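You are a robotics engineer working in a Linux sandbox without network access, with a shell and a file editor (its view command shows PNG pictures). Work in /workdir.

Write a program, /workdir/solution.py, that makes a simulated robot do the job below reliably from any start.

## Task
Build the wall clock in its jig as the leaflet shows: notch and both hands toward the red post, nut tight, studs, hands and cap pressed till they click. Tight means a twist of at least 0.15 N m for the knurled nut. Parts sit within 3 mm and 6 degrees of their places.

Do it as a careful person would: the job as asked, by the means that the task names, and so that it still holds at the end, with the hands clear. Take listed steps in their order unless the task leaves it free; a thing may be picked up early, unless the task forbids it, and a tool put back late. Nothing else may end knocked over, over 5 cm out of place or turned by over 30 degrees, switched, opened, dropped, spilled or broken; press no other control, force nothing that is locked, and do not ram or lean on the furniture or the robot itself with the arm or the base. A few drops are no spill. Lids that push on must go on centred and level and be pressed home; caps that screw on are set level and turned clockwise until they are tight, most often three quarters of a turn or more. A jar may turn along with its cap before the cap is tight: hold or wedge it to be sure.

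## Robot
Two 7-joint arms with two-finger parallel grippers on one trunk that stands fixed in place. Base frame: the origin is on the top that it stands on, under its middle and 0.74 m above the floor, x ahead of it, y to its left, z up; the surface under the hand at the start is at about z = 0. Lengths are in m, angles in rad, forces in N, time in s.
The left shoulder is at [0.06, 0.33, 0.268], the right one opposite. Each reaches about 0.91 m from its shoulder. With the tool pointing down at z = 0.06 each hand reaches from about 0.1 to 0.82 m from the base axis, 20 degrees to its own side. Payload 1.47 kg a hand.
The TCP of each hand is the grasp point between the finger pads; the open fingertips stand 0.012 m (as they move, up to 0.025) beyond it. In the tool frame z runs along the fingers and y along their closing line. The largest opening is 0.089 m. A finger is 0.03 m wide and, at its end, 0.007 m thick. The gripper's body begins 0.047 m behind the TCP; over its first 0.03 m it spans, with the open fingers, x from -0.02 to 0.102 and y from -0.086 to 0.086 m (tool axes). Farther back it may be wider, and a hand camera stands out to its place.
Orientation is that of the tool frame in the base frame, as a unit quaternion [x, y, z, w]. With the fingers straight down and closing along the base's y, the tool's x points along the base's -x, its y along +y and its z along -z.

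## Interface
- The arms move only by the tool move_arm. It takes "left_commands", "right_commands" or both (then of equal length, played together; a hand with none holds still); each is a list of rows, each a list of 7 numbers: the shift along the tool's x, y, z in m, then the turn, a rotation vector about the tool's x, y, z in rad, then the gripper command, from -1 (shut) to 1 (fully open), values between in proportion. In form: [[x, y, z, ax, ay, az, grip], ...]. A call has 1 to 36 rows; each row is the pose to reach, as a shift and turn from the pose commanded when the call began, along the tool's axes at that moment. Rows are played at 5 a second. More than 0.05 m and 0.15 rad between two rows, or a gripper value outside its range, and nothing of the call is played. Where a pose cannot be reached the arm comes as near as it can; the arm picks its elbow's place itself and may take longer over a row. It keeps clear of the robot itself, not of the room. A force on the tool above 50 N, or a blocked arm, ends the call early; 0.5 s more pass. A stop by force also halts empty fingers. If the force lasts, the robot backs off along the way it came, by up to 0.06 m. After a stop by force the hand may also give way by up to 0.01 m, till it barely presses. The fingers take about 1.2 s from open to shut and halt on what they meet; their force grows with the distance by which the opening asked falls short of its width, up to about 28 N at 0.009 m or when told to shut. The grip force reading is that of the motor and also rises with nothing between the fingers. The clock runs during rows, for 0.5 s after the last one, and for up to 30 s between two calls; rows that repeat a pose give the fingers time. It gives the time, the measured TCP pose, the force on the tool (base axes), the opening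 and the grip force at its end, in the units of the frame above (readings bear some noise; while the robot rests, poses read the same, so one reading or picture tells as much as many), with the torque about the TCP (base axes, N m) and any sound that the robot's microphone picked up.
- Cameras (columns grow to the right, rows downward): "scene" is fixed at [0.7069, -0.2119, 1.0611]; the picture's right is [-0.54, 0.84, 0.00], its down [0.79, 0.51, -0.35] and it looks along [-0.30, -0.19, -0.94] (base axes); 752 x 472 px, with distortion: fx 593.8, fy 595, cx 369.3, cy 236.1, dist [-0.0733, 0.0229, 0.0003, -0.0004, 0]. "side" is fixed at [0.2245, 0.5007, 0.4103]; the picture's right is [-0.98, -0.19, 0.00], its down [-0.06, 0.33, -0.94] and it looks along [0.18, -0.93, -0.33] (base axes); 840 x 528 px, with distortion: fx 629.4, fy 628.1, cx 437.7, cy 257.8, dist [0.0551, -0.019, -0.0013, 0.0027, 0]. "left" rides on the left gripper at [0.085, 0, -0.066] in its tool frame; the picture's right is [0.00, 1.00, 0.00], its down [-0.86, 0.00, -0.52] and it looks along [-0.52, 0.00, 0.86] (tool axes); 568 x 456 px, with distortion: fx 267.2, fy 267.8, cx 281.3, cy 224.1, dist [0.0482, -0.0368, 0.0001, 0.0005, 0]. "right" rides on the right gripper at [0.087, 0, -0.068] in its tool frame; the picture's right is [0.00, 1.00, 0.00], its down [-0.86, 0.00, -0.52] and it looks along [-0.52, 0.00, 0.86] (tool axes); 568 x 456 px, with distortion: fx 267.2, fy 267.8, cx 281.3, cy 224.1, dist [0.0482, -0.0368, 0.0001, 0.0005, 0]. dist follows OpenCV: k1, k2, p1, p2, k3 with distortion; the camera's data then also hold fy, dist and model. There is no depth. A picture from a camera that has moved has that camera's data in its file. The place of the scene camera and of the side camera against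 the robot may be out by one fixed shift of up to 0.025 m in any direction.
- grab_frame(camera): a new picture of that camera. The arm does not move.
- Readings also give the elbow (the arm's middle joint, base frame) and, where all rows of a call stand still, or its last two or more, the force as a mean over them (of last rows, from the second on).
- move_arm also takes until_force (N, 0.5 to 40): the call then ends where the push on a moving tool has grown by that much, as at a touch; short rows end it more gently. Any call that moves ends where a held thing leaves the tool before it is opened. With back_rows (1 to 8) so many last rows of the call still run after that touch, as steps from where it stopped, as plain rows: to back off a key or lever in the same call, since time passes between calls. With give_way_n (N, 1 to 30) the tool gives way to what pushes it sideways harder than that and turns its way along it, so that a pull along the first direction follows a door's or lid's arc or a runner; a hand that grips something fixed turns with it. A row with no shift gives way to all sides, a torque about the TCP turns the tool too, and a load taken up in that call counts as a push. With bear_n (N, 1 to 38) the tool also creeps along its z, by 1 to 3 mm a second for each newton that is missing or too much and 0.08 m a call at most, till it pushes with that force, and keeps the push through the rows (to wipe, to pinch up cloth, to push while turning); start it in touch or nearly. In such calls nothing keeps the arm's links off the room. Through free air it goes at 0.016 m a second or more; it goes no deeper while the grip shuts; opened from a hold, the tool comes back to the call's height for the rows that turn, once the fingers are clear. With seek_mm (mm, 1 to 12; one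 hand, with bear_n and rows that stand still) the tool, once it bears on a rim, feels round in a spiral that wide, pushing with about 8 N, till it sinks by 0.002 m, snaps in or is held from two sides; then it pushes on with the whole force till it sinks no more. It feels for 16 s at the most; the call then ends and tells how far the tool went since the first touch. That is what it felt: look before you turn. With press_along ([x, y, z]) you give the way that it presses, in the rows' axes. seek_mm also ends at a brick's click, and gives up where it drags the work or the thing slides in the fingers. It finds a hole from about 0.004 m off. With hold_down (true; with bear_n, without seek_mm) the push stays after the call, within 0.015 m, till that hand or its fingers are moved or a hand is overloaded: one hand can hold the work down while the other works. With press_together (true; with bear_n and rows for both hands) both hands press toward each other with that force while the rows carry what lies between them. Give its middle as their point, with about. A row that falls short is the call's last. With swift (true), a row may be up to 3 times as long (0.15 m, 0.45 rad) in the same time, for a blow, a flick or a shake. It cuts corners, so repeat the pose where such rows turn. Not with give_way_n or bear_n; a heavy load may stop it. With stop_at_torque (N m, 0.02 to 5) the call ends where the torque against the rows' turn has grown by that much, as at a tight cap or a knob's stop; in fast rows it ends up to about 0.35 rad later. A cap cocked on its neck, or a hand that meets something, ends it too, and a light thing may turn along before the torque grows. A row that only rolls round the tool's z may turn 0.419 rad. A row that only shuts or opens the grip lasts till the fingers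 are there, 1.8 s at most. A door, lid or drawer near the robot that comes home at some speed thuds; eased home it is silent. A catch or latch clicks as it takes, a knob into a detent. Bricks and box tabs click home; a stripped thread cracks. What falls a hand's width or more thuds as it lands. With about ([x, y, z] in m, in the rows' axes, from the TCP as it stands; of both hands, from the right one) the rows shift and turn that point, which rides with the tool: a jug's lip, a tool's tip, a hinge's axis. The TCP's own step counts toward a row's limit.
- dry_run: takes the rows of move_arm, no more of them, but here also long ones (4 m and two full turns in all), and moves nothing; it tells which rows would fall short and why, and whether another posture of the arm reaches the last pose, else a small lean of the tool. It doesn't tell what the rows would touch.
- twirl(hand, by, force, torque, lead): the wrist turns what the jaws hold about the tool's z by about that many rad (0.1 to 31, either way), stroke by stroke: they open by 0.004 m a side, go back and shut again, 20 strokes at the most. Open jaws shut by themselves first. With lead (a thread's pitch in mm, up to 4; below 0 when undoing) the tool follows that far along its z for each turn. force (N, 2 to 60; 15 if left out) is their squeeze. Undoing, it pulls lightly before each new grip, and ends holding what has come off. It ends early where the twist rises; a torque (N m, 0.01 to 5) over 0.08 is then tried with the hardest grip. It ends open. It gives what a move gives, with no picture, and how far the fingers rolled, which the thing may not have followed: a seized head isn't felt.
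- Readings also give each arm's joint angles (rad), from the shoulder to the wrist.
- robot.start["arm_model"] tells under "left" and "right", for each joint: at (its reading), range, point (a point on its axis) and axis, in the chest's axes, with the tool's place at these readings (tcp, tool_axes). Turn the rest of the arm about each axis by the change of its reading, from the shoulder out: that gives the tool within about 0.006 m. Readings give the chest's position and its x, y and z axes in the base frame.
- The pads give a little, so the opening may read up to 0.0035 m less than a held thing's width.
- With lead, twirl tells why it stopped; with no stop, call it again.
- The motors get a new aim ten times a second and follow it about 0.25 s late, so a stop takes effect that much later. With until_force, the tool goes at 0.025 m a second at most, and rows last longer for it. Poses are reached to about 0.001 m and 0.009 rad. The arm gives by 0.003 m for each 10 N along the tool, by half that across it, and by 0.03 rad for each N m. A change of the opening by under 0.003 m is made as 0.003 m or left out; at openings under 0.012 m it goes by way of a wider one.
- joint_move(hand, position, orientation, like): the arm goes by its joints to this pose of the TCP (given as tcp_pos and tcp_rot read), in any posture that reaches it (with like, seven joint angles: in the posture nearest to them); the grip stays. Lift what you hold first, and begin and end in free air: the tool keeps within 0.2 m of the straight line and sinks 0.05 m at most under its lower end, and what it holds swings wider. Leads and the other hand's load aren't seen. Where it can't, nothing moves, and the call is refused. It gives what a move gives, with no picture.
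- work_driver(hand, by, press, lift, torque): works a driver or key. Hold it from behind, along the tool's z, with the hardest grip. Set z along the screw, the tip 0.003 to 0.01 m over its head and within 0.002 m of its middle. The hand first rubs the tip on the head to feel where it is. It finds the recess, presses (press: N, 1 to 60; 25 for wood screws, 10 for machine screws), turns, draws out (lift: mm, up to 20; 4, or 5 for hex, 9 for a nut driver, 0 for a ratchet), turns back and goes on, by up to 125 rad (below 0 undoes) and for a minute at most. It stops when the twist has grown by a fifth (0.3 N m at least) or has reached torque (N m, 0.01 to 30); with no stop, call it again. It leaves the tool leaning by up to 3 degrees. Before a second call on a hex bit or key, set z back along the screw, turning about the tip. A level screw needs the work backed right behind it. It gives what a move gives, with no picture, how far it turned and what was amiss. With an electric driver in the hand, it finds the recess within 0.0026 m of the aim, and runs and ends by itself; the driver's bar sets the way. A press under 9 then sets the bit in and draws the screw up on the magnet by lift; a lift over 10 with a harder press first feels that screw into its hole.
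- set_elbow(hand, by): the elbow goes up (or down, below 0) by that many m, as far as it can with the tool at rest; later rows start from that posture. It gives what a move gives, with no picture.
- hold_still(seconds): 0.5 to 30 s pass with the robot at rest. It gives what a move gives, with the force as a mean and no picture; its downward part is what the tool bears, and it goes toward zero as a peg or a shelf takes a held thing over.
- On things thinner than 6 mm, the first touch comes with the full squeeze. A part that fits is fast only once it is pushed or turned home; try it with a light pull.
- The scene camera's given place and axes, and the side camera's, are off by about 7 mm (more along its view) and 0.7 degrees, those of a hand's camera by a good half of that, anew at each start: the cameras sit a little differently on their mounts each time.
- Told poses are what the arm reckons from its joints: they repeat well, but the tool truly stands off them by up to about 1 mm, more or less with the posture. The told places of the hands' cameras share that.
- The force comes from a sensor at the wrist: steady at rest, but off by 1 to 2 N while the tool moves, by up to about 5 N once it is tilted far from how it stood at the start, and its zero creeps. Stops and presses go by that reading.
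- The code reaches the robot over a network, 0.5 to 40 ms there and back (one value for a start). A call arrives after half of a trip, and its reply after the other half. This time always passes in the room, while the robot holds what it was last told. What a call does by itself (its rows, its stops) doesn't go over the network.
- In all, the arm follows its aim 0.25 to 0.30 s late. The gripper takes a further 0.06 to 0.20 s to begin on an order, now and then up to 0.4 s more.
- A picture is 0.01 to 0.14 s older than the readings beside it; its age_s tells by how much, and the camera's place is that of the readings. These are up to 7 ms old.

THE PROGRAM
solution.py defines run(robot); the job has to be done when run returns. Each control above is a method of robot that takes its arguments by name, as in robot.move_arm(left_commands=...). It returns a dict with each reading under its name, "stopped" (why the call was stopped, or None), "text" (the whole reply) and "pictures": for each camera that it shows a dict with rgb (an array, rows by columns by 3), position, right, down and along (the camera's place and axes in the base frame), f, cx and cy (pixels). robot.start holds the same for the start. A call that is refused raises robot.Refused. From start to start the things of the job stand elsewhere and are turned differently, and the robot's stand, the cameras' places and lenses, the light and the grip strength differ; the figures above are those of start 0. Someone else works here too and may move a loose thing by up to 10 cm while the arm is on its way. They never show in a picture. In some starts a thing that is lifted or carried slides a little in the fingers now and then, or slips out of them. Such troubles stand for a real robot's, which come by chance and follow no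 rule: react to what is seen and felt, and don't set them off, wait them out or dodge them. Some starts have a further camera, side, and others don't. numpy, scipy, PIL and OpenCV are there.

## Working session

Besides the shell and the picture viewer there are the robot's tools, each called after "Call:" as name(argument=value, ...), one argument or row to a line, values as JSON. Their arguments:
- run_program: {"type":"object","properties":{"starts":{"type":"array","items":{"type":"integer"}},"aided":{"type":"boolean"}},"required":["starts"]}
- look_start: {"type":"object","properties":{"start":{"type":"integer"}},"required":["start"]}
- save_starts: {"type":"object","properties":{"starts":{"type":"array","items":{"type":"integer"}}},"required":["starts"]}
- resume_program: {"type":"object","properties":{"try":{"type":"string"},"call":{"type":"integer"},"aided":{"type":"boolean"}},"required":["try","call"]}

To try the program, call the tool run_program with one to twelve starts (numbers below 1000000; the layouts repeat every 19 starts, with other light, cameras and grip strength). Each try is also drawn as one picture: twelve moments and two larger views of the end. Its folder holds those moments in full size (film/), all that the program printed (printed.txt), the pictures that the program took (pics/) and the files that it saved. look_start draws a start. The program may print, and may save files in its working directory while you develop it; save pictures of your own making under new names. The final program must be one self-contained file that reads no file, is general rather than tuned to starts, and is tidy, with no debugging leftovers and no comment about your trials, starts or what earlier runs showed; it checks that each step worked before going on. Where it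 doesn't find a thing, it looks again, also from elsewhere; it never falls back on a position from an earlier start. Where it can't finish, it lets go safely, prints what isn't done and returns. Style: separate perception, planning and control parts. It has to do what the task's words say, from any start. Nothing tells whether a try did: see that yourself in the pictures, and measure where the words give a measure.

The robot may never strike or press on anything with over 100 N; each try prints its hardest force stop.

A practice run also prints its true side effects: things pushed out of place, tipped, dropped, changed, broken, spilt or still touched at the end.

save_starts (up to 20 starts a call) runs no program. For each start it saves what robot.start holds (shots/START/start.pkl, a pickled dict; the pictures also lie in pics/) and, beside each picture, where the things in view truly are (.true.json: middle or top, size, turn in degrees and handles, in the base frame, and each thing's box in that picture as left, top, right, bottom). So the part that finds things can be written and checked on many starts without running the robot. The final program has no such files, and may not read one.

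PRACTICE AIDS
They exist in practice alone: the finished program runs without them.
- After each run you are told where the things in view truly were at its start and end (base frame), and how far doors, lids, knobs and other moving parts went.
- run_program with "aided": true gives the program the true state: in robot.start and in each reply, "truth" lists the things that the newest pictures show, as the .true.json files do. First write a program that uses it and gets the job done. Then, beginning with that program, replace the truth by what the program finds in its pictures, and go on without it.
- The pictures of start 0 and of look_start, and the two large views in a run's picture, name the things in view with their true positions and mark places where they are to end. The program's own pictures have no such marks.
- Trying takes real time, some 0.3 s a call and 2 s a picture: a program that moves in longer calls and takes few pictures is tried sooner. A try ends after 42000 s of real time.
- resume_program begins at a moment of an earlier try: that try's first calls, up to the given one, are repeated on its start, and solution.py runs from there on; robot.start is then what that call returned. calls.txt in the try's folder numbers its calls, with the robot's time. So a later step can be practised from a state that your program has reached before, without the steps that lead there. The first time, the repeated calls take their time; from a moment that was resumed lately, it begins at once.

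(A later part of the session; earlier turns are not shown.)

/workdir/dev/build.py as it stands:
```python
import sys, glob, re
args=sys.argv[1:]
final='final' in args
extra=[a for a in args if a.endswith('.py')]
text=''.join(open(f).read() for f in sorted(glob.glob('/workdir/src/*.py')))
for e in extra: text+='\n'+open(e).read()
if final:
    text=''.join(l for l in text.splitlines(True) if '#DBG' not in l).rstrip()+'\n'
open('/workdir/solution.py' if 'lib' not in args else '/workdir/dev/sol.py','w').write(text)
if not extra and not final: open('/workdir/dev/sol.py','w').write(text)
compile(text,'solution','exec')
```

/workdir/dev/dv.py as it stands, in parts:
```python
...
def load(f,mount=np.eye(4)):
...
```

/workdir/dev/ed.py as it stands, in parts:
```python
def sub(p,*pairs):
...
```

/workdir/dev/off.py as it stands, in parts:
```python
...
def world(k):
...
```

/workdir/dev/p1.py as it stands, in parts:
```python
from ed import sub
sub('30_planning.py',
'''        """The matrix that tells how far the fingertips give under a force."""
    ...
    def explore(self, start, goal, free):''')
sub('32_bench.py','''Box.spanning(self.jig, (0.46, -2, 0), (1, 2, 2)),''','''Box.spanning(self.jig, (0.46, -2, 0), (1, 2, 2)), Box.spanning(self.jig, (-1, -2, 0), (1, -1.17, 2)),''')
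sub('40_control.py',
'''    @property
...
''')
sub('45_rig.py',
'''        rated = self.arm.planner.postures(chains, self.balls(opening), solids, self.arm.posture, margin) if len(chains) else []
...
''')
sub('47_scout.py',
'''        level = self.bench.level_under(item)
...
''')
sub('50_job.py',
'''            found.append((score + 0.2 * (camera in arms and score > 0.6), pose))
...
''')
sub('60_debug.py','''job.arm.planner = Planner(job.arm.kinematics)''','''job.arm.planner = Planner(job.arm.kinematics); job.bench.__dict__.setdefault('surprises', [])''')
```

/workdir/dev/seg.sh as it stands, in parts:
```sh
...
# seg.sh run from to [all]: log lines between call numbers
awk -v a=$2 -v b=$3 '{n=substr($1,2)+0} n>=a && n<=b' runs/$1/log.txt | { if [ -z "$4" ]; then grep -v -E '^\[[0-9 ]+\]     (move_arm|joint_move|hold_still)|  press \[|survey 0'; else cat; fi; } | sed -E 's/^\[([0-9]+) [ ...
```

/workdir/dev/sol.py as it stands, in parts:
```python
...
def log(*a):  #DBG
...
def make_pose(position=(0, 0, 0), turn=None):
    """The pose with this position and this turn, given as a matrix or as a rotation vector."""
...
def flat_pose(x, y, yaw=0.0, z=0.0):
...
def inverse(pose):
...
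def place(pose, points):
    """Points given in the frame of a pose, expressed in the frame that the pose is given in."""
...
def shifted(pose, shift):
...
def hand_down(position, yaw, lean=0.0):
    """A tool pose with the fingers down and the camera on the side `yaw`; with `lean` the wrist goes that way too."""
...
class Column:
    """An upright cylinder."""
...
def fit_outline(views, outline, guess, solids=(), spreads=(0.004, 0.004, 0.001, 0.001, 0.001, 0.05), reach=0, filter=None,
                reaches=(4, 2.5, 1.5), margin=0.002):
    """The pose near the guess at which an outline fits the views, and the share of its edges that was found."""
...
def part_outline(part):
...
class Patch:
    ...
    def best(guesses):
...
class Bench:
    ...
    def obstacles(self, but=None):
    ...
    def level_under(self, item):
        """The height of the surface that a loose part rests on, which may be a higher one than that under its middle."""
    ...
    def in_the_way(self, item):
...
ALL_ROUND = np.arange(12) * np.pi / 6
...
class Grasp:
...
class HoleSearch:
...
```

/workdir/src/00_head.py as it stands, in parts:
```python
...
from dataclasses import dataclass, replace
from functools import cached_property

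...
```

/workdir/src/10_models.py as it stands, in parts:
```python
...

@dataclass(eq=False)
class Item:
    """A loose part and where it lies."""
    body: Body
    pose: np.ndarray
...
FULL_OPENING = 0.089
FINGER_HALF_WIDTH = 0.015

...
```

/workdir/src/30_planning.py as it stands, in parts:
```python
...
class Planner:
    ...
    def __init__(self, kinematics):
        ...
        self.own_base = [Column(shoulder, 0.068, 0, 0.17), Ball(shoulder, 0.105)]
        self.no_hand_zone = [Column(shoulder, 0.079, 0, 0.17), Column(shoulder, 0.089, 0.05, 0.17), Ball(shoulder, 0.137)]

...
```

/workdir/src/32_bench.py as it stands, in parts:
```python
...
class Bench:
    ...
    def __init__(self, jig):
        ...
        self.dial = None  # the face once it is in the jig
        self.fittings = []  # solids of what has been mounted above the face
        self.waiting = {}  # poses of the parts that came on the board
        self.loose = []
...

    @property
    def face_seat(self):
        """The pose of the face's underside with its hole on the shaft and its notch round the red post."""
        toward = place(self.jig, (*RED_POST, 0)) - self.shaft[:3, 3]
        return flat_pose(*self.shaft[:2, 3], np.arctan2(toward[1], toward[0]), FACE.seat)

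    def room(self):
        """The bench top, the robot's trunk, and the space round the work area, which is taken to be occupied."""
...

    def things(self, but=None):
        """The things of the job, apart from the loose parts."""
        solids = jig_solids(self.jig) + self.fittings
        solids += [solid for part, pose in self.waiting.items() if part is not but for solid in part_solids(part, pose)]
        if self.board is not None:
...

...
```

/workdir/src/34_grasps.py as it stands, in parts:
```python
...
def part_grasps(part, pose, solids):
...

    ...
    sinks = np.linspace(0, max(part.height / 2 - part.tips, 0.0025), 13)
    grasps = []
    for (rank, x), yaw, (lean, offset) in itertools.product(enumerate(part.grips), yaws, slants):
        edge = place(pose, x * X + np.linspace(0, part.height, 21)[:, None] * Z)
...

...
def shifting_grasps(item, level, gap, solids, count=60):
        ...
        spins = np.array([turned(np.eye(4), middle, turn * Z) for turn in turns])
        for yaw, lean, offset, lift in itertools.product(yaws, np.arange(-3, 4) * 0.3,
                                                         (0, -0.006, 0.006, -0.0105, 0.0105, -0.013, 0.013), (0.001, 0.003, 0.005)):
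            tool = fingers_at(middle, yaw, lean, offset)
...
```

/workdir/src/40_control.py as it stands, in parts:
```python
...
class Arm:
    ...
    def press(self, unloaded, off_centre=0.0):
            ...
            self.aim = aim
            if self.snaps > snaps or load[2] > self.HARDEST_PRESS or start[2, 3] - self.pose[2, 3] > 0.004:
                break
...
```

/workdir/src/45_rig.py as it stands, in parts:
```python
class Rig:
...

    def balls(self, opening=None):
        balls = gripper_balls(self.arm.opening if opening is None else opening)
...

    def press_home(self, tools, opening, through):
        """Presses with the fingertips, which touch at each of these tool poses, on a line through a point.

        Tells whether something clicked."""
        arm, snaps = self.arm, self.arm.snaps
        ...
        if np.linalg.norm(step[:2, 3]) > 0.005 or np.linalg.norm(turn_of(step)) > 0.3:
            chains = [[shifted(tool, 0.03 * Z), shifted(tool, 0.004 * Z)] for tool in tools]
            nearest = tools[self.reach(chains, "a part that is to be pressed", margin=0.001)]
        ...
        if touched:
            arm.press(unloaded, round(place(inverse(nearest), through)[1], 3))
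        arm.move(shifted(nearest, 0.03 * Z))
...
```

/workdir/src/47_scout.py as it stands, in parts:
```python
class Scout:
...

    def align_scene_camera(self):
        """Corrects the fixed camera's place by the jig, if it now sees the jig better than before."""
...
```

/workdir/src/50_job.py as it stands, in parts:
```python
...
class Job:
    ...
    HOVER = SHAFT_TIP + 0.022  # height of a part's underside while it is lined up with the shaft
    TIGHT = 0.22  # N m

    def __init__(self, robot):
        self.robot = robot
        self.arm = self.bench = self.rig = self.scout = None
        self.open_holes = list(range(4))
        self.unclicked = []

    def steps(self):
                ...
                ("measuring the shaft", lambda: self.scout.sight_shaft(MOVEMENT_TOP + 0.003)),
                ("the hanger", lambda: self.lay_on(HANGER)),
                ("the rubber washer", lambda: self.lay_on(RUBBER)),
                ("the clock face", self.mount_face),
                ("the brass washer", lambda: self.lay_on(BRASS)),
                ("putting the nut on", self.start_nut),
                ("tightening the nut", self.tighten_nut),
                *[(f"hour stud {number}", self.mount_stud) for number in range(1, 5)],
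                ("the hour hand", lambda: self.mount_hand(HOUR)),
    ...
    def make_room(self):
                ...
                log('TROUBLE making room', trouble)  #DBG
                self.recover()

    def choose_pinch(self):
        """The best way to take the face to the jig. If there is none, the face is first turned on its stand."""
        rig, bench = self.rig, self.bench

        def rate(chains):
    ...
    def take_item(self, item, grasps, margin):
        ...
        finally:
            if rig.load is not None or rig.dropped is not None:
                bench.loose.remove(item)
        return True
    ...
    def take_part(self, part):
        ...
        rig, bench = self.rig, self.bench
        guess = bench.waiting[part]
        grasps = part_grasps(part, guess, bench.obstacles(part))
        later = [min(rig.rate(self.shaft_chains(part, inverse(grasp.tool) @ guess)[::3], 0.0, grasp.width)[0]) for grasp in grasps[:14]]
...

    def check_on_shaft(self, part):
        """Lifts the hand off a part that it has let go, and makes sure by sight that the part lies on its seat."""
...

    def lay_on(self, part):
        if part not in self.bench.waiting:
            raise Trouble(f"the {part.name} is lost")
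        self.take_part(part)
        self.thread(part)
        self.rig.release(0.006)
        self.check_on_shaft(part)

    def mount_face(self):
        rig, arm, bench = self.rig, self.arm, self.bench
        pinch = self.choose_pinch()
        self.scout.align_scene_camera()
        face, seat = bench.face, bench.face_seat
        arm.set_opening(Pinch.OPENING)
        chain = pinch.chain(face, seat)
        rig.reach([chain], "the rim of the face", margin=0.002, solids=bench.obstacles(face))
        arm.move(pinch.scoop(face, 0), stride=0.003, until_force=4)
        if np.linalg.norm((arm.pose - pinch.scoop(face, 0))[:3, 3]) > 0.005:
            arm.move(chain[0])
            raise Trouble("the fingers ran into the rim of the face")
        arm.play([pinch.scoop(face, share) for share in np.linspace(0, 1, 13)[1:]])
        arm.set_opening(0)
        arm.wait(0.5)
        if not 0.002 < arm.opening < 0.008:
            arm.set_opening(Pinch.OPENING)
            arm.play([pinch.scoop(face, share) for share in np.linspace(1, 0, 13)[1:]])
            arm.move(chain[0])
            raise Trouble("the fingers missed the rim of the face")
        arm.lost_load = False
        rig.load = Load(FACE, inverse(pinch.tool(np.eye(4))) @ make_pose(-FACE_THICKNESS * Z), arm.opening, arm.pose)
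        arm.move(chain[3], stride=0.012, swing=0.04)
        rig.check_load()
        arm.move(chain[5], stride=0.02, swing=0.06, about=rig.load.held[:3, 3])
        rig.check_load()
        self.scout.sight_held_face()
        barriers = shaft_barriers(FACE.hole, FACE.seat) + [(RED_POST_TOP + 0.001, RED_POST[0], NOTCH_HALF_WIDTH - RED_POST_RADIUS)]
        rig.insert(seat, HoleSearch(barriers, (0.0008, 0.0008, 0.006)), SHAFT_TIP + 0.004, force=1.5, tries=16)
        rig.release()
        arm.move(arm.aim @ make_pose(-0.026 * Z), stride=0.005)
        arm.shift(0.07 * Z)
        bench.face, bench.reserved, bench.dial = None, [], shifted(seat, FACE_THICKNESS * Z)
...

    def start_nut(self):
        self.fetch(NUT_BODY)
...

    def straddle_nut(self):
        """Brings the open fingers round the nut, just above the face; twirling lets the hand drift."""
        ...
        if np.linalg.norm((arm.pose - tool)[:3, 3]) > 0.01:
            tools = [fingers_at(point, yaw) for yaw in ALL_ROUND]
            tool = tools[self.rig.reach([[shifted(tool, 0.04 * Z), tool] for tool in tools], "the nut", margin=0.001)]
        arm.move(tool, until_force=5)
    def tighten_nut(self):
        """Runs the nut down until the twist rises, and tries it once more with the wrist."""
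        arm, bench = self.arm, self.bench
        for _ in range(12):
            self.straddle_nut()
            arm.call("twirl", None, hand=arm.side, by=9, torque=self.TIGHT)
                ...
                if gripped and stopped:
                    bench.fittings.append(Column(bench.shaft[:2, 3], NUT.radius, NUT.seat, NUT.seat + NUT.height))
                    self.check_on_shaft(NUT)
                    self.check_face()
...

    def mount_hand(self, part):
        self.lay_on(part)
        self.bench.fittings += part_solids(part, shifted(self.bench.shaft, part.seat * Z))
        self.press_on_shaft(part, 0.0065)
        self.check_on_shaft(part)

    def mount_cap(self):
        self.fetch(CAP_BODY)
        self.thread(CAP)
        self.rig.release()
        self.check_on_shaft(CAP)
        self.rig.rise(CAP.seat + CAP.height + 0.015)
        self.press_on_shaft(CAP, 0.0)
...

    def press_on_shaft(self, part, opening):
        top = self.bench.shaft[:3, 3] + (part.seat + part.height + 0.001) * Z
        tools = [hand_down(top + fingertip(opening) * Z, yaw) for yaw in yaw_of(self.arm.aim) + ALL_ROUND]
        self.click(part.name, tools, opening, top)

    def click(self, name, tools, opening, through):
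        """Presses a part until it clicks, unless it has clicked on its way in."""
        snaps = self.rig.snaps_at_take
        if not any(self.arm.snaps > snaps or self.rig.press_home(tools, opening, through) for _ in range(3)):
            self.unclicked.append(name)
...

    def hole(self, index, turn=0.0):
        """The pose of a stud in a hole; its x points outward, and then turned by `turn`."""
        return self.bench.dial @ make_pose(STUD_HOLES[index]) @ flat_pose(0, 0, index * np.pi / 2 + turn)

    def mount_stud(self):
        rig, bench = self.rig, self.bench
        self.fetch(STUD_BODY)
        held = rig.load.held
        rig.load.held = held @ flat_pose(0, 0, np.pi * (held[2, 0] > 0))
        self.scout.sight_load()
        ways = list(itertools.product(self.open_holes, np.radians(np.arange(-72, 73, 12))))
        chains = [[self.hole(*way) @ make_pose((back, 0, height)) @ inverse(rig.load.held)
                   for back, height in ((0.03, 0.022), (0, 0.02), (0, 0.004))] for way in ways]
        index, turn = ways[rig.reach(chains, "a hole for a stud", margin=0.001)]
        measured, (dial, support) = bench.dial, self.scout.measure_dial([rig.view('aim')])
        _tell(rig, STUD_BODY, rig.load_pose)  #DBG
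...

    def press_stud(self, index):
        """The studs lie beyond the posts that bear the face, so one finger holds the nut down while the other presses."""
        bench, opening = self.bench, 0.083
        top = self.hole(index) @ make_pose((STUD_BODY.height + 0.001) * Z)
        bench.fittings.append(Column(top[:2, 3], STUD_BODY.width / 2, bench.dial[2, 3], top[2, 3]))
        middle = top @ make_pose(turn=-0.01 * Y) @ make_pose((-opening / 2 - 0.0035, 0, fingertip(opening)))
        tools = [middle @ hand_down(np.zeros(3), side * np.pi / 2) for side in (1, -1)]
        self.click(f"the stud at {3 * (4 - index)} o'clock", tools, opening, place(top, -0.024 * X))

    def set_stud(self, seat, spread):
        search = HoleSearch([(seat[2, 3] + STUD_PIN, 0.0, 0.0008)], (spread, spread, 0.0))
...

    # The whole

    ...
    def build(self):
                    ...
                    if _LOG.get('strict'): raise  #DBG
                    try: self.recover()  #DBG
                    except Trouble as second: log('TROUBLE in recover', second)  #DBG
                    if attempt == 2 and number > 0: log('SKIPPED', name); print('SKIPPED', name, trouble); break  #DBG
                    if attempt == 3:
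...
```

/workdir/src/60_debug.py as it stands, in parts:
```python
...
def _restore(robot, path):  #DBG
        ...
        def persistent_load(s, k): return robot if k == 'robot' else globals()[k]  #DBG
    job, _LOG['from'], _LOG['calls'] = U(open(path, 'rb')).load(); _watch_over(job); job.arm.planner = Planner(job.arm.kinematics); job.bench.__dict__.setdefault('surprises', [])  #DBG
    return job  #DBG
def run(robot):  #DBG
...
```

```bash
cd /workdir/dev && cat > p2.py <<'E'
from ed import sub
sub('30_planning.py','Column(shoulder, 0.079, 0, 0.17)','Column(shoulder, 0.072, 0, 0.17)')
sub('34_grasps.py','''itertools.product(yaws, np.arange(-3, 4) * 0.3,
                                                         (0, -0.006, 0.006, -0.0105, 0.0105, -0.013, 0.013), (0.001, 0.003, 0.005)):''',
'''itertools.product(yaws, leans, offsets, (0.001, 0.003, 0.005)):''',
'''    grasps = []
    for yaws, turns, touch, width, turn_costs in bites(item):''','''    leans = np.outer((0.3, 0.6, 0.85, 1.05), (-1, 1)).ravel().tolist() + [0.0]
    offsets = np.outer((0.006, 0.0105, 0.013), (-1, 1)).ravel().tolist() + [0.0]
    grasps = []
    for yaws, turns, touch, width, turn_costs in bites(item):''')
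sub('45_rig.py','[[shifted(tool, 0.03 * Z), shifted(tool, 0.004 * Z)] for tool in tools]','[[shifted(tool, 0.035 * Z), shifted(tool, 0.016 * Z)] for tool in tools]')
sub('40_control.py','start[2, 3] - self.pose[2, 3] > 0.004','start[2, 3] - self.pose[2, 3] > 0.006')
sub('50_job.py','''        """The studs lie beyond the posts that bear the face, so one finger holds the nut down while the other presses."""
        bench, opening = self.bench, 0.083
        top = self.hole(index) @ make_pose((STUD_BODY.height + 0.001) * Z)
        bench.fittings.append(Column(top[:2, 3], STUD_BODY.width / 2, bench.dial[2, 3], top[2, 3]))
        middle = top @ make_pose(turn=-0.01 * Y) @ make_pose((-opening / 2 - 0.0035, 0, fingertip(opening)))
        tools = [middle @ hand_down(np.zeros(3), side * np.pi / 2) for side in (1, -1)]
        self.click(f"the stud at {3 * (4 - index)} o'clock", tools, opening, place(top, -0.024 * X))
''','''        """The studs lie beyond the posts that bear the face, so one finger holds the face down while the other presses."""
        bench, height, span = self.bench, STUD_BODY.height + 0.0008, FULL_OPENING + FINGER_THICKNESS
        top = self.hole(index) @ make_pose(height * Z)
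        bench.fittings.append(Column(top[:2, 3], STUD_BODY.width / 2, bench.dial[2, 3], top[2, 3]))
        chords = [top @ flat_pose(0, 0, skew) @ make_pose(turn=-height / span * Y) for skew in (-0.44, 0.44)]
        tools = [chord @ hand_down((-FULL_OPENING / 2 - 0.001, 0, fingertip(FULL_OPENING)), side * np.pi / 2)
                 for chord in chords for side in (1, -1)]
        self.click(f"the stud at {3 * (4 - index)} o'clock", tools, FULL_OPENING, top[:3, 3], 0.52)
''','''        self.click(part.name, tools, opening, top)''','''        self.click(f"the {part.name}", tools, opening, top)''',
'def click(self, name, tools, opening, through):','def click(self, name, tools, opening, point, share=0.0):',
'self.rig.press_home(tools, opening, through)','self.rig.press_home(tools, opening, point, share)',
'self.press_on_shaft(part, 0.0065)','self.press_on_shaft(part, 0.008)',
'''                    try: self.recover()  #DBG
                    except Trouble as second: log('TROUBLE in recover', second)  #DBG
''','''                    try:
                        self.recover()
                    except Trouble as second:
                        log('TROUBLE in recover', second)  #DBG
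                        pass
''')
sub('45_rig.py','def press_home(self, tools, opening, through):','def press_home(self, tools, opening, point, share):',
'''touch at each of these tool poses, on a line through a point.

        Tells''','''touch at each of these tool poses.

        The push acts on the line that lies by `share` of the way from the tool's axis to the point. Tells''',
'round(place(inverse(nearest), through)[1], 3)','share * place(inverse(nearest), point)[1]')
sub('10_models.py','FINGER_HALF_WIDTH = 0.015','FINGER_HALF_WIDTH, FINGER_THICKNESS = 0.015, 0.007')
E
python3 p2.py && python3 build.py lib && cat > t34.py <<'E'
from off import *
for k in range(19):
    rig=world(k); b=rig.bench; out=[]; t0=time.time()
    for dial in (0,1):
        if dial: b.face=None; b.dial=shifted(b.face_seat,.006*Z); b.waiting={p:b.waiting[p] for p in (HOUR,MINUTE)}
        for it in b.loose:
            if b.in_the_way(it)==bool(dial): continue
            so=b.obstacles(it); lv=b.level_under(it)
            G=mounting_grasps(it,lv) if dial else []
            c=rig.rate([g.chain() for g in G],.002,it.body.width+.011,so)[0]
            if np.isfinite(c).any(): continue
            for gap in (.008,.004,.002):
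                G=shifting_grasps(it,lv,gap,so+rig.arm.planner.no_hand_zone)
                c=np.array([rig.rate([g.chain()],0,g.width+g.gap,so)[0][0]+g.cost for g in G[:12]])
                if np.isfinite(c).any(): break
            ok=np.isfinite(c).any()
            if not ok or gap<.008 or c.min()>1.2: out.append('%s d%d r%.0f s%.0f %s'%(it.body.name,dial,1e3*np.linalg.norm((it.centre-b.jig[:3,3])[:2]),1e3*np.linalg.norm((it.centre-rig.arm.kinematics.shoulder)[:2]),'gap%.0f c%.1f lean%.0f'%(gap*1e3,c.min(),np.degrees(np.arccos(-G[np.argmin(c)].tool[2,2]))) if ok else 'NONE'))
    print(k,' | '.join(out),'%.0fs'%(time.time()-t0),flush=True)
E
python3 t34.py
```

```text
0 cap d1 r289 s137 gap8 c1.3 lean34 1s
1  2s
2 stud d0 r110 s362 NONE | nut d0 r127 s198 gap8 c1.7 lean0 | stud d1 r183 s125 gap8 c2.2 lean49 2s
3 stud d1 r311 s104 gap8 c2.1 lean34 2s
4 stud d0 r65 s499 gap8 c1.6 lean0 | stud d1 r496 s195 gap8 c1.7 lean0 2s
5 stud d1 r348 s157 gap8 c2.0 lean34 1s
6  1s
7 stud d1 r429 s245 gap8 c1.7 lean0 | stud d1 r453 s290 gap8 c2.8 lean60 | stud d1 r317 s131 gap8 c2.1 lean49 2s
8  1s
9 stud d1 r302 s142 gap8 c1.6 lean34 2s
10 stud d1 r262 s170 gap8 c1.4 lean34 1s
11 stud d1 r471 s200 gap8 c2.1 lean0 1s
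12 stud d1 r237 s206 gap8 c1.2 lean17 1s
13  2s
14 stud d0 r49 s403 gap4 c2.6 lean0 | stud d1 r320 s129 gap8 c2.2 lean49 | stud d1 r319 s152 gap8 c1.5 lean34 1s
15 nut d1 r295 s122 gap8 c2.0 lean34 1s
16 cap d1 r342 s115 gap8 c1.5 lean49 2s
17 stud d1 r344 s99 gap8 c2.2 lean60 | nut d1 r226 s159 gap8 c1.3 lean34 1s
18  1s
```

```bash
cd /workdir/dev && cat > t35.py <<'E'
from off import *
rig=world(2); b=rig.bench
it=[i for i in b.loose if i.body is STUD_BODY and np.linalg.norm((i.centre-b.jig[:3,3])[:2])<.115][0]
J=inverse(b.jig); print(place(J,it.centre),J[:3,:3]@it.axis,place(J,b.face[:3,3]),place(J,rig.arm.kinematics.shoulder))
for dial in (0,1):
    if dial: b.face=None; b.dial=shifted(b.face_seat,.006*Z); b.waiting={p:b.waiting[p] for p in (HOUR,MINUTE)}
    so=b.obstacles(it); lv=b.level_under(it); b.loose=[it]
    for gap in (.008,.004,.002):
        G=shifting_grasps(it,lv,gap,so+rig.arm.planner.no_hand_zone)
        c=np.array([rig.rate([g.chain()],0,g.width+g.gap,so)[0][0]+g.cost for g in G])
        print(dial,gap,len(G),np.isfinite(c).sum(),[(round(c[i],1),G[i].width,(J@G[i].tool)[:3,2].round(2)) for i in np.argsort(c)[:3]])
E
python3 t35.py
```

```text
[-0.0164  0.1083  0.0059] [-0.9988  0.0349 -0.0349] [-0.099   0.1612  0.0465] [-0.266  -0.1542  0.268 ]
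0 0.008 0 0 []
0 0.004 0 0 []
0 0.002 0 0 []
1 0.008 3 3 [(np.float64(1.7), 0.016, array([ 0., -0., -1.])), (np.float64(1.8), 0.016, array([-0.,  0., -1.])), (np.float64(3.0), 0.012, array([ 0.68, -0.32, -0.66]))]
1 0.004 3 3 [(np.float64(1.7), 0.016, array([ 0., -0., -1.])), (np.float64(1.8), 0.016, array([-0.,  0., -1.])), (np.float64(3.0), 0.012, array([ 0.68, -0.32, -0.66]))]
1 0.002 3 3 [(np.float64(1.7), 0.016, array([ 0., -0., -1.])), (np.float64(1.8), 0.016, array([-0.,  0., -1.])), (np.float64(3.1), 0.012, array([ 0.68, -0.32, -0.66]))]
```

```bash
cd /workdir/dev && cat > p3.py <<'E'
from ed import sub
sub('32_bench.py','''        self.fittings = []  # solids of what has been mounted above the face
''','''        self.stack = []  # the parts that are on the shaft
        self.studs = []  # the holes that have a stud in them
''','''        solids = jig_solids(self.jig) + self.fittings
''','''        solids = jig_solids(self.jig) + self.fittings
''','''    def room(self):''','''    def hole(self, index, turn=0.0):
        """The pose of a stud in a hole; its x points outward, and then turned by `turn`."""
        return self.dial @ make_pose(STUD_HOLES[index]) @ flat_pose(0, 0, index * np.pi / 2 + turn)

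    def seat(self, part):
        return shifted(self.shaft, part.seat * Z)

    @property
    def fittings(self):
        """The solids of what has been mounted above the face."""
        solids = [solid for part in self.stack if part.seat > FACE.seat for solid in part_solids(part, self.seat(part))]
        top = FACE.seat + FACE_THICKNESS + STUD_BODY.height + 0.001
        return solids + [Column(self.hole(index)[:2, 3], STUD_BODY.width / 2, FACE.seat, top) for index in self.studs]

    def room(self):''')
s=open('/workdir/src/50_job.py').read()
a=s.index('    def check_on_shaft(self, part):'); b=s.index('    def mount_face(self):')
s=s[:a]+'''    def lay_on(self, part):
        """Brings a part onto the shaft, unless it is there already."""
        if part not in self.bench.stack:
            if part in BODIES:
                self.fetch(BODIES[part])
            else:
                self.take_part(part)
            self.thread(part)
            self.rig.release(0.012 if part is NUT else 0.006)
            self.bench.stack.append(part)

    def check_on_shaft(self, part):
        """Makes sure by sight that a part lies on its seat, and tells by how much it is turned there."""
        self.rig.rise(SHAFT_TIP + 0.015)
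        error, support = self.scout.measure_seated(part)
        if support < 0.3 or np.linalg.norm(error[:2, 3]) > 0.003:
            raise Trouble(f"the {part.name} does not lie on its seat")
        return yaw_of(error)

    def mount_flat(self, part):
        """Lays a flat part on the shaft, with its long end, if it has one, toward the red post."""
        self.lay_on(part)
        for _ in range(4):
            error = self.check_on_shaft(part)
            if abs(error) < self.SKEW_LIMIT:
                return
            self.turn_on_shaft(part, error)
        raise Trouble(f"the {part.name} does not point to the red post")

    def turn_on_shaft(self, part, error):
        """Takes hold of a part that lies askew on its seat, and turns it straight."""
        rig, arm, seat = self.rig, self.arm, self.bench.seat(part)
        hub = make_pose((part.grips[0], 0, max(part.tips, 0.0) + 0.002))
        ways = [[seat @ flat_pose(0, 0, turn) @ hub @ fingers_at(np.zeros(3), yaw) for turn in (error, 0.0)] for yaw in (0, np.pi)]
        arm.set_opening(2 * part.radius + 0.008)
        askew, straight = ways[rig.reach([[shifted(way[0], 0.05 * Z)] for way in ways], f"the {part.name}")]
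        arm.settle(shifted(askew, 0.025 * Z), 0.005 * Z, 0.0004)
        arm.touch(-0.025 * Z, stride=0.002)
        arm.set_opening(0)
        arm.move(shifted(straight, (arm.aim - askew)[2, 3] * Z), swing=0.05, about=place(inverse(askew), seat[:3, 3]), stop_at_torque=0.15)
        arm.set_opening(2 * part.radius + 0.006)

'''+s[b:]
a=s.index('    def start_nut(self):'); b=s.index('    def straddle_nut(self):')
s=s[:a]+s[b:]
a=s.index('    def mount_hand(self, part):'); b=s.index('    def press_on_shaft(')
s=s[:a]+'''    def mount_hand(self, part):
        self.mount_flat(part)
        self.press_on_shaft(part, 0.008)
        self.mount_flat(part)

    def mount_cap(self):
        self.lay_on(CAP)
        self.check_on_shaft(CAP)
        self.press_on_shaft(CAP, 0.0)
        self.check_on_shaft(CAP)

'''+s[b:]
a=s.index('    def hole(self, index'); b=s.index('    def press_stud(')
s=s[:a]+'''    def mount_stud(self, count):
        """Gets the studs in the face up to this count."""
        bench = self.bench
        if len(bench.studs) < count:
            self.enter_stud()
        if bench.studs[-1] == self.entry and count < 4:
            self.move_stud()
        self.press_stud(bench.studs[-1])
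        self.rig.view('pressed'); _tell(self.rig, STUD_BODY, bench.hole(bench.studs[-1]))  #DBG

    def enter_stud(self):
        """Sets a loose stud into the open hole that a level hand reaches best."""
        rig, bench = self.rig, self.bench
        self.fetch(STUD_BODY)
        held = rig.load.held
        rig.load.held = held @ flat_pose(0, 0, np.pi * (held[2, 0] > 0))
        self.scout.sight_load()
        ways = list(itertools.product(bench.open_holes, np.radians(np.arange(-72, 73, 12))))
        chains = [[bench.hole(*way) @ make_pose((back, 0, height)) @ inverse(rig.load.held)
                   for back, height in ((0.03, 0.022), (0, 0.02), (0, 0.004))] for way in ways]
        self.entry, turn = ways[rig.reach(chains, "a hole for a stud", margin=0.001)]
        dial, support = self.scout.measure_dial([rig.view('aim')])
        _tell(rig, STUD_BODY, rig.load_pose)  #DBG
        shift = place(dial, STUD_HOLES[self.entry]) - bench.hole(self.entry)[:3, 3] if support > 0.5 else np.zeros(3)
        self.arm.move(shifted(bench.hole(self.entry, turn), 0.017 * Z) @ inverse(rig.load.held))
        self.set_stud(self.entry, shifted(bench.hole(self.entry, turn), shift), 0.0006)

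'''+s[b:]
a=s.index('    def set_stud('); b=s.index('    # The whole')
s=s[:a]+'''    def set_stud(self, index, seat, spread):
        search = HoleSearch([(seat[2, 3] + STUD_PIN, 0.0, 0.0008)], (spread, spread, 0.0))
        self.rig.insert(seat, search, seat[2, 3] + STUD_PIN + 0.003)
        self.rig.release()
        self.bench.studs.append(index)
        self.arm.shift(0.03 * Z)

    def move_stud(self):
        """Takes the latest stud from above out of its hole and sets it into another."""
        rig, arm, bench = self.rig, self.arm, self.bench
        source, target = bench.studs[-1], bench.open_holes[0]
        pose, way = shifted(bench.hole(source), 0.001 * Z), (bench.hole(target) - bench.hole(source))[:3, 3]
        grasps = [Grasp(fingers_at(pose[:3, 3] + 0.002 * Z, yaw), STUD_BODY.width, 0.012, spare=None) for yaw in ALL_ROUND + yaw_of(pose)]
        arm.set_opening(grasps[0].width + grasps[0].gap)
        chains = [[grasp.back(0.04), shifted(grasp.back(0.045), way), shifted(grasp.back(0.001), way)] for grasp in grasps]
        grasp = grasps[rig.reach(chains, "a stud in the face", margin=0.001)]
        rig.view('station'); _tell(rig, STUD_BODY, pose)  #DBG
        try:
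            rig.take(grasp, STUD_BODY, pose)
        finally:
            if rig.has_taken:
                bench.studs.pop()
        rig.rise(SHAFT_TIP + 0.016)
        arm.shift(way)
        self.scout.sight_load()
        self.set_stud(target, shifted(pose, way - 0.001 * Z), 0.0004)

'''+s[b:]
open('/workdir/src/50_job.py','w').write(s)
sub('50_job.py','''        self.open_holes = list(range(4))
''','''        self.entry = None  # the hole into which the level hand has last set a stud
''','''    TIGHT = 0.22  # N m
''','''    TIGHT = 0.22  # N m
    SKEW_LIMIT = np.radians(3)
''','self.lay_on(HANGER))','self.mount_flat(HANGER))','self.lay_on(RUBBER))','self.mount_flat(RUBBER))','self.lay_on(BRASS))','self.mount_flat(BRASS))',
'("putting the nut on", self.start_nut)','("putting the nut on", lambda: self.lay_on(NUT))',
'(f"hour stud {number}", self.mount_stud) for','(f"hour stud {number}", partial(self.mount_stud, number)) for',
'''                    bench.fittings.append(Column(bench.shaft[:2, 3], NUT.radius, NUT.seat, NUT.seat + NUT.height))
''','','''        arm, bench = self.arm, self.bench
        for _ in range(12):
            self.straddle_nut()''','''        arm = self.arm
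        for _ in range(12):
            self.straddle_nut()''',
'''        bench, height, span = self.bench, STUD_BODY.height + 0.0008, FULL_OPENING + FINGER_THICKNESS
        top = self.hole(index) @ make_pose(height * Z)
        bench.fittings.append(Column(top[:2, 3], STUD_BODY.width / 2, bench.dial[2, 3], top[2, 3]))
''','''        height, span = STUD_BODY.height + 0.0008, FULL_OPENING + FINGER_THICKNESS
        top = self.bench.hole(index) @ make_pose(height * Z)
''','''            if rig.load is not None or rig.dropped is not None:
                bench.loose.remove(item)''','''            if rig.has_taken:
                bench.loose.remove(item)''','''            if rig.load is not None or rig.dropped is not None:
                del bench.waiting[part]''','''            if rig.has_taken:
                del bench.waiting[part]''','''        guess = bench.waiting[part]
''','''        if part not in bench.waiting:
            raise Trouble(f"the {part.name} is lost")
        guess = bench.waiting[part]
''','''            tools = [fingers_at(point, yaw) for yaw in ALL_ROUND]
            tool = tools[self.rig.reach([[shifted(tool, 0.04 * Z), tool] for tool in tools], "the nut", margin=0.001)]''',
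'''            tools = [fingers_at(point, yaw) for yaw in ALL_ROUND]
            tool = tools[self.rig.reach([[shifted(tool, 0.04 * Z), shifted(tool, 0.002 * Z)] for tool in tools], "the nut", margin=0.001)]''')
sub('45_rig.py','''    def balls(self, opening=None):''','''    @property
    def has_taken(self):
        """Whether the last grasp has lifted its thing, even if that has since slipped out."""
        return self.load is not None or self.dropped is not None

    def balls(self, opening=None):''')
sub('32_bench.py','''    def seat(self, part):''','''    @property
    def open_holes(self):
        return [index for index in range(len(STUD_HOLES)) if index not in self.studs]

    def seat(self, part):''')
sub('00_head.py','from functools import cached_property','from functools import cached_property, partial')
sub('10_models.py','''

@dataclass(eq=False)
class Item:''','''BODIES = {NUT: NUT_BODY, CAP: CAP_BODY}


@dataclass(eq=False)
class Item:''')
sub('47_scout.py','''    def align_scene_camera(self):''','''    def measure_seated(self, part):
        """How a part on the shaft lies relative to its seat, and the share of its edges that was found."""
        views, seat = self.sight_shaft(part.seat + part.height + 0.001), self.bench.seat(part)
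        spreads = (0.001, 0.001, 0.002, 1e-6, *((0.05, 0.08) if part.blade else (1e-6, 1e-6)))
        pose, support = fit_outline(views, part_outline(part), seat, jig_solids(self.bench.shaft)[3:4], spreads, 4)
        log('seated', part.name, mm(place(inverse(seat), pose[:3, 3])), np.degrees(turn_of(inverse(seat) @ pose)), support)  #DBG
        _tell(self.rig, part, seat)  #DBG
        return inverse(seat) @ pose, support

    def align_scene_camera(self):''')
sub('60_debug.py',"job.bench.__dict__.setdefault('surprises', [])  #DBG","""job.bench.__dict__.setdefault('surprises', [])  #DBG
    if 'stack' not in job.bench.__dict__: job.bench.__dict__.pop('fittings'); job.bench.stack = [p for p, n in ((HANGER, 3), (RUBBER, 4), (BRASS, 6), (NUT, 7), (HOUR, 13), (MINUTE, 14)) if n < _LOG['from']]; job.bench.studs = [i for i in range(4) if i not in job.open_holes]; job.entry = None  #DBG""")
E
python3 p3.py && cd .. && grep -n "fittings" src/*.py | cut -c1-160; sed -n '/def tighten_nut/,/def mount_hand/p' src/50_job.py; cat > dev/r.py <<'E'
RESUME='/workdir/runs/031_start3/state_09.pk'
E
python3 dev/build.py dev/r.py
```

```text
src/32_bench.py:57:    def fittings(self):
src/32_bench.py:73:        solids = jig_solids(self.jig) + self.fittings
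src/47_scout.py:162:        solids = bench.fittings + jig_solids(bench.jig)[3:5] + ([Ball(self.rig.load_pose[:3, 3], 0.013)] if self.rig.load else [])
src/60_debug.py:35:    if 'stack' not in job.bench.__dict__: job.bench.__dict__.pop('fittings'); job.bench.stack = [p for p, n in ((HANGER, 3), (RUBBER, 4), (BR
    def tighten_nut(self):
        """Runs the nut down until the twist rises, and tries it once more with the wrist."""
        arm = self.arm
        for _ in range(12):
            self.straddle_nut()
            arm.call("twirl", None, hand=arm.side, by=9, torque=self.TIGHT)
            if arm.reply["stopped"] and "twist" in arm.reply["stopped"]:
                arm.set_opening(0)
                arm.wait(0.5)
                gripped, before = abs(arm.opening - NUT_BODY.width) < 0.004, arm.pose
                stopped = arm.play(arm.line(arm.aim @ make_pose(turn=0.25 * Z), swing=0.015), stop_at_torque=0.19)["stopped"]
                log('nut check', gripped, stopped, np.degrees(turn_of(inverse(before) @ arm.pose)), arm.reading('wrist_torque'))  #DBG
                arm.set_opening(NUT_BODY.width + 0.01)
                if gripped and stopped:
                    self.check_on_shaft(NUT)
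                    self.check_face()
                    return
        raise Trouble("the nut did not get tight")

    def mount_hand(self, part):
```

```bash
cd /workdir && python3 dev/build.py && cat > dev/sum.sh <<'E'
#!/bin/bash
# sum.sh run... : troubles and key results
for r in "$@"; do r=${r#runs/}; echo "== $r $(tail -n 1 runs/$r/log.txt | cut -c1-40)"; grep -E "TROUBLE|SKIPPED|UNCL|DROPPED|NO WAY|no path|LINK CLOSE|POSTURE|DRY|Error|NOT DONE|WATCHDOG|heard: (thud|crack)" runs/$r/log.txt | sed -E 's/^\[([0-9]+) [0-9]+ [0-9]+\] */\1 /; s/ +/ /g; s/([0-9]\.[0-9]{3})[0-9]+/\1/g' | cut -c1-${W:-130}
echo -n "steps: "; grep STEP runs/$r/log.txt | sed -E 's/^\[([0-9]+) .*STEP ([0-9]+).*/\2:\1/' | tr '\n' ' '; echo
echo -n "snaps: "; grep -E "  press \[.* True at" runs/$r/log.txt | sed -E 's/.*press \[ *[-0-9.]+ +[-0-9.]+ +([-0-9.]+).*True at ([-0-9]+).*/\1(\2)/' | tr '\n' ' '; echo
echo -n "inserts: "; grep -E "  insert|  seek" runs/$r/log.txt | awk '{printf "%s ", ($4=="seek")? "S" : substr($5,1,2)}'; echo; done
E
chmod +x dev/sum.sh
```

```text
(no output)
```

Call:
run_program(
  starts=[15,2],
  aided=true,
)

```text
start 15: the program ran to its end; ended at 1395 s after 967 calls; force stops 0; side effects: none; picture: runs/032_start15/film.png
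truly, at the start (base frame, m): steel hanger middle [0.237, -0.195, 0.023], turned 38.0 degrees; rubber washer middle [0.349, -0.339, 0.024], turned 128.0 degrees; poured clock face middle [0.673, -0.604, 0.043], turned 100.0 degrees; brass washer middle [0.317, -0.298, 0.023], turned 128.0 degrees; knurled nut middle [0.182, -0.339, 0.005], turned -138.0 degrees; hour stud middle [0.432, -0.343, 0.006], turned 112.0 degrees; hour stud middle [0.473, -0.53, 0.006], turned -35.0 degrees; hour stud middle [0.466, -0.08, 0.006], turned 55.0 degrees; hour stud middle [0.527, -0.224, 0.006], turned -79.0 degrees; short hour hand middle [0.288, -0.354, 0.026], turned 38.0 degrees; long minute hand middle [0.214, -0.259, 0.026], turned 38.0 degrees; white cap middle [0.289, -0.276, 0.02], turned 179.0 degrees; clock movement middle [0.463, -0.428, 0.075], turned 135.0 degrees; leaflet middle [0.374, -0.705, 0.133], turned 128.0 degrees; parts board middle [0.284, -0.264, 0.011], turned 128.0 degrees; drying stand middle [0.673, -0.604, 0.02], turned 100.0 degrees
truly, at the end (base frame, m): steel hanger middle [0.448, -0.442, 0.062], turned 135.0 degrees; rubber washer middle [0.463, -0.428, 0.064], turned 104.0 degrees; poured clock face middle [0.463, -0.428, 0.068], turned 135.0 degrees; brass washer middle [0.462, -0.428, 0.072], turned 134.0 degrees; knurled nut middle [0.463, -0.428, 0.078], turned -150.0 degrees; hour stud middle [0.406, -0.371, 0.074], turned 90.0 degrees; hour stud middle [0.519, -0.372, 0.074], turned 90.0 degrees; hour stud middle [0.519, -0.485, 0.074], turned 84.0 degrees; hour stud middle [0.406, -0.484, 0.074], turned 91.0 degrees; short hour hand middle [0.451, -0.44, 0.089], turned 136.0 degrees; long minute hand middle [0.444, -0.447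, 0.096], turned 136.0 degrees; white cap middle [0.463, -0.428, 0.106], turned 119.0 degrees; clock movement middle [0.463, -0.428, 0.075], turned 135.0 degrees; parts board middle [0.284, -0.264, 0.011], turned 128.0 degrees; leaflet middle [0.374, -0.705, 0.133], turned 128.0 degrees; drying stand middle [0.673, -0.604, 0.02], turned 100.0 degrees

start 2: the program ran to its end; ended at 1560 s after 1096 calls; force stops 1, the hardest at 62 N; side effects: none; picture: runs/032_start2/film.png
truly, at the start (base frame, m): steel hanger middle [0.134, 0.032, 0.023], turned 132.0 degrees; rubber washer middle [0.269, 0.155, 0.024], turned -138.0 degrees; poured clock face middle [0.401, 0.435, 0.043], turned -130.0 degrees; brass washer middle [0.231, 0.12, 0.023], turned -138.0 degrees; knurled nut middle [0.258, 0.331, 0.005], turned -144.0 degrees; hour stud middle [0.424, 0.337, 0.006], turned 133.0 degrees; hour stud middle [0.366, 0.06, 0.006], turned 159.0 degrees; hour stud middle [0.184, -0.103, 0.006], turned 81.0 degrees; hour stud middle [0.177, 0.287, 0.006], turned 67.0 degrees; short hour hand middle [0.288, 0.096, 0.026], turned 132.0 degrees; long minute hand middle [0.199, 0.015, 0.026], turned 132.0 degrees; white cap middle [0.458, 0.296, 0.006], turned 39.0 degrees; leaflet middle [0.567, 0.049, 0.133], turned -136.0 degrees; drying stand middle [0.401, 0.435, 0.02], turned -130.0 degrees; clock movement middle [0.357, 0.251, 0.075], turned -135.0 degrees
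truly, at the end (base frame, m): steel hanger middle [0.372, 0.236, 0.062], turned -135.0 degrees; rubber washer middle [0.357, 0.252, 0.064], turned -105.0 degrees; poured clock face middle [0.357, 0.252, 0.068], turned -135.0 degrees; brass washer middle [0.357, 0.252, 0.072], turned -106.0 degrees; knurled nut middle [0.357, 0.252, 0.078], turned -176.0 degrees; hour stud middle [0.414, 0.309, 0.074], turned 19.0 degrees; hour stud middle [0.414, 0.195, 0.074], turned -33.0 degrees; hour stud middle [0.3, 0.308, 0.074], turned 59.0 degrees; hour stud middle [0.301, 0.195, 0.074], turned 57.0 degrees; short hour hand middle [0.369, 0.241, 0.089], turned -130.0 degrees; long minute hand middle [0.375, 0.232, 0.096], turned -138.0 degrees; white cap middle [0.357, 0.252, 0.106], turned 23.0 degrees; clock movement middle [0.357, 0.252, 0.075], turned -135.0 degrees; drying stand middle [0.401, 0.435, 0.02], turned -130.0 degrees; parts board middle [0.199, 0.084, 0.011], turned -138.0 degrees; leaflet middle [0.567, 0.049, 0.133], turned -136.0 degrees
SKIPPED the hour hand the hour hand does not point to the red post
```

```bash
cd /workdir; dev/sum.sh 032_start15 032_start2; grep -n "stopped.*force on the tool\|above 50\|blocked" runs/032_start2/log.txt | grep -v "as much as was asked" | cut -c1-260
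```

```text
== 032_start15 [966 1395 1617] END
195 POSTURE differs 0.271 [ 0.019 -0.03 -0.272 2.194 0.059 1.204 0.246]
327 NO WAY 36 0
330 NO WAY 18 0
372 TROUBLE putting the nut on the nut has moved
steps: 0:0 1:58 2:194 3:200 4:237 5:267 6:297 7:327 8:434 9:461 10:531 11:611 12:718 13:772 14:849 15:906 
snaps: 16.7(14) 29.9(-7) 32.5(12) 20.9(-10) 24.2(-4) 16.5(-7) 24.4(3) 
inserts: ha ru cl br nu S st st st st st st st st st st st st ho S mi S ca S 
== 032_start2 [1095 1560 1739] END
32 POSTURE differs 0.642 [ 1.831 -1.035 -0.595 1.621 0.805 1.023 -0.141]
47 POSTURE differs 3.027 [ 1.751 -0.648 -0.033 1.847 -2.894 -1.484 2.283]
55 POSTURE differs 0.491 [ 1.677 -0.768 -0.07 1.761 -2.213 -0.66 1.473]
55 TROUBLE finding the jig and the parts the arm ran into something
56 POSTURE differs 0.453 [ 1.627 -0.782 -0.105 1.74 -2.063 -0.571 1.47 ]
56 TROUBLE finding the jig and the parts the arm ran into something
68 NO WAY 0 0
68 NO WAY 0 0
68 NO WAY 0 0
97 POSTURE differs 0.415 [ 0.988 -0.01 0.417 1.843 -0.058 1.157 0.38 ]
103 POSTURE differs 0.639 [ 0.386 -0.857 -0.531 1.703 0.44 0.658 -0.871]
114 POSTURE differs 2.913 [-0.731 -1.075 -0.464 2.028 -0.927 2.726 1.168]
165 TROUBLE making room the fingers cannot get at a stud
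201 TROUBLE making room the fingers cannot get at a stud
392 NO WAY 36 0
395 NO WAY 18 0
680 NO WAY 12 0
864 TROUBLE the hour hand the hour hand does not point to the red post
923 TROUBLE the hour hand the hour hand does not point to the red post
982 TROUBLE the hour hand the hour hand does not point to the red post
983 SKIPPED the hour hand
steps: 0:0 1:112 2:202 3:208 4:237 5:268 6:301 7:330 8:365 9:392 10:513 11:590 12:676 13:764 14:983 15:1036 
snaps: 38.6(-9) 35.1(14) 35.(11) 37.6(-10) 18.9(2) 11.9(-11) 21.(0) 
inserts: ha ru cl br nu st st st st st st st ho mi S ca S 
55:[55 70 49]     joint_move  p [-101.4   66.1  749.4] OFF [ -93.77  256.13 -108.31] 0.841 F [-0.1 -0.3  0. ] w 29.6 stops so far: 1 | stopped (left hand): the arm was blocked (arm near the robot's body); the commanded pose is now the measured one
58:[56 71 50]     joint_move  p [-70.   69.9 803.4] OFF [-167.79  193.31  -76.52] 0.795 F [2.3 5.9 1.4] w 34.1 stops so far: 2, the hardest at 62 N | stopped (left hand): the force on the tool passed its limit at 62 N (the readings are from after the stop) (ha
```

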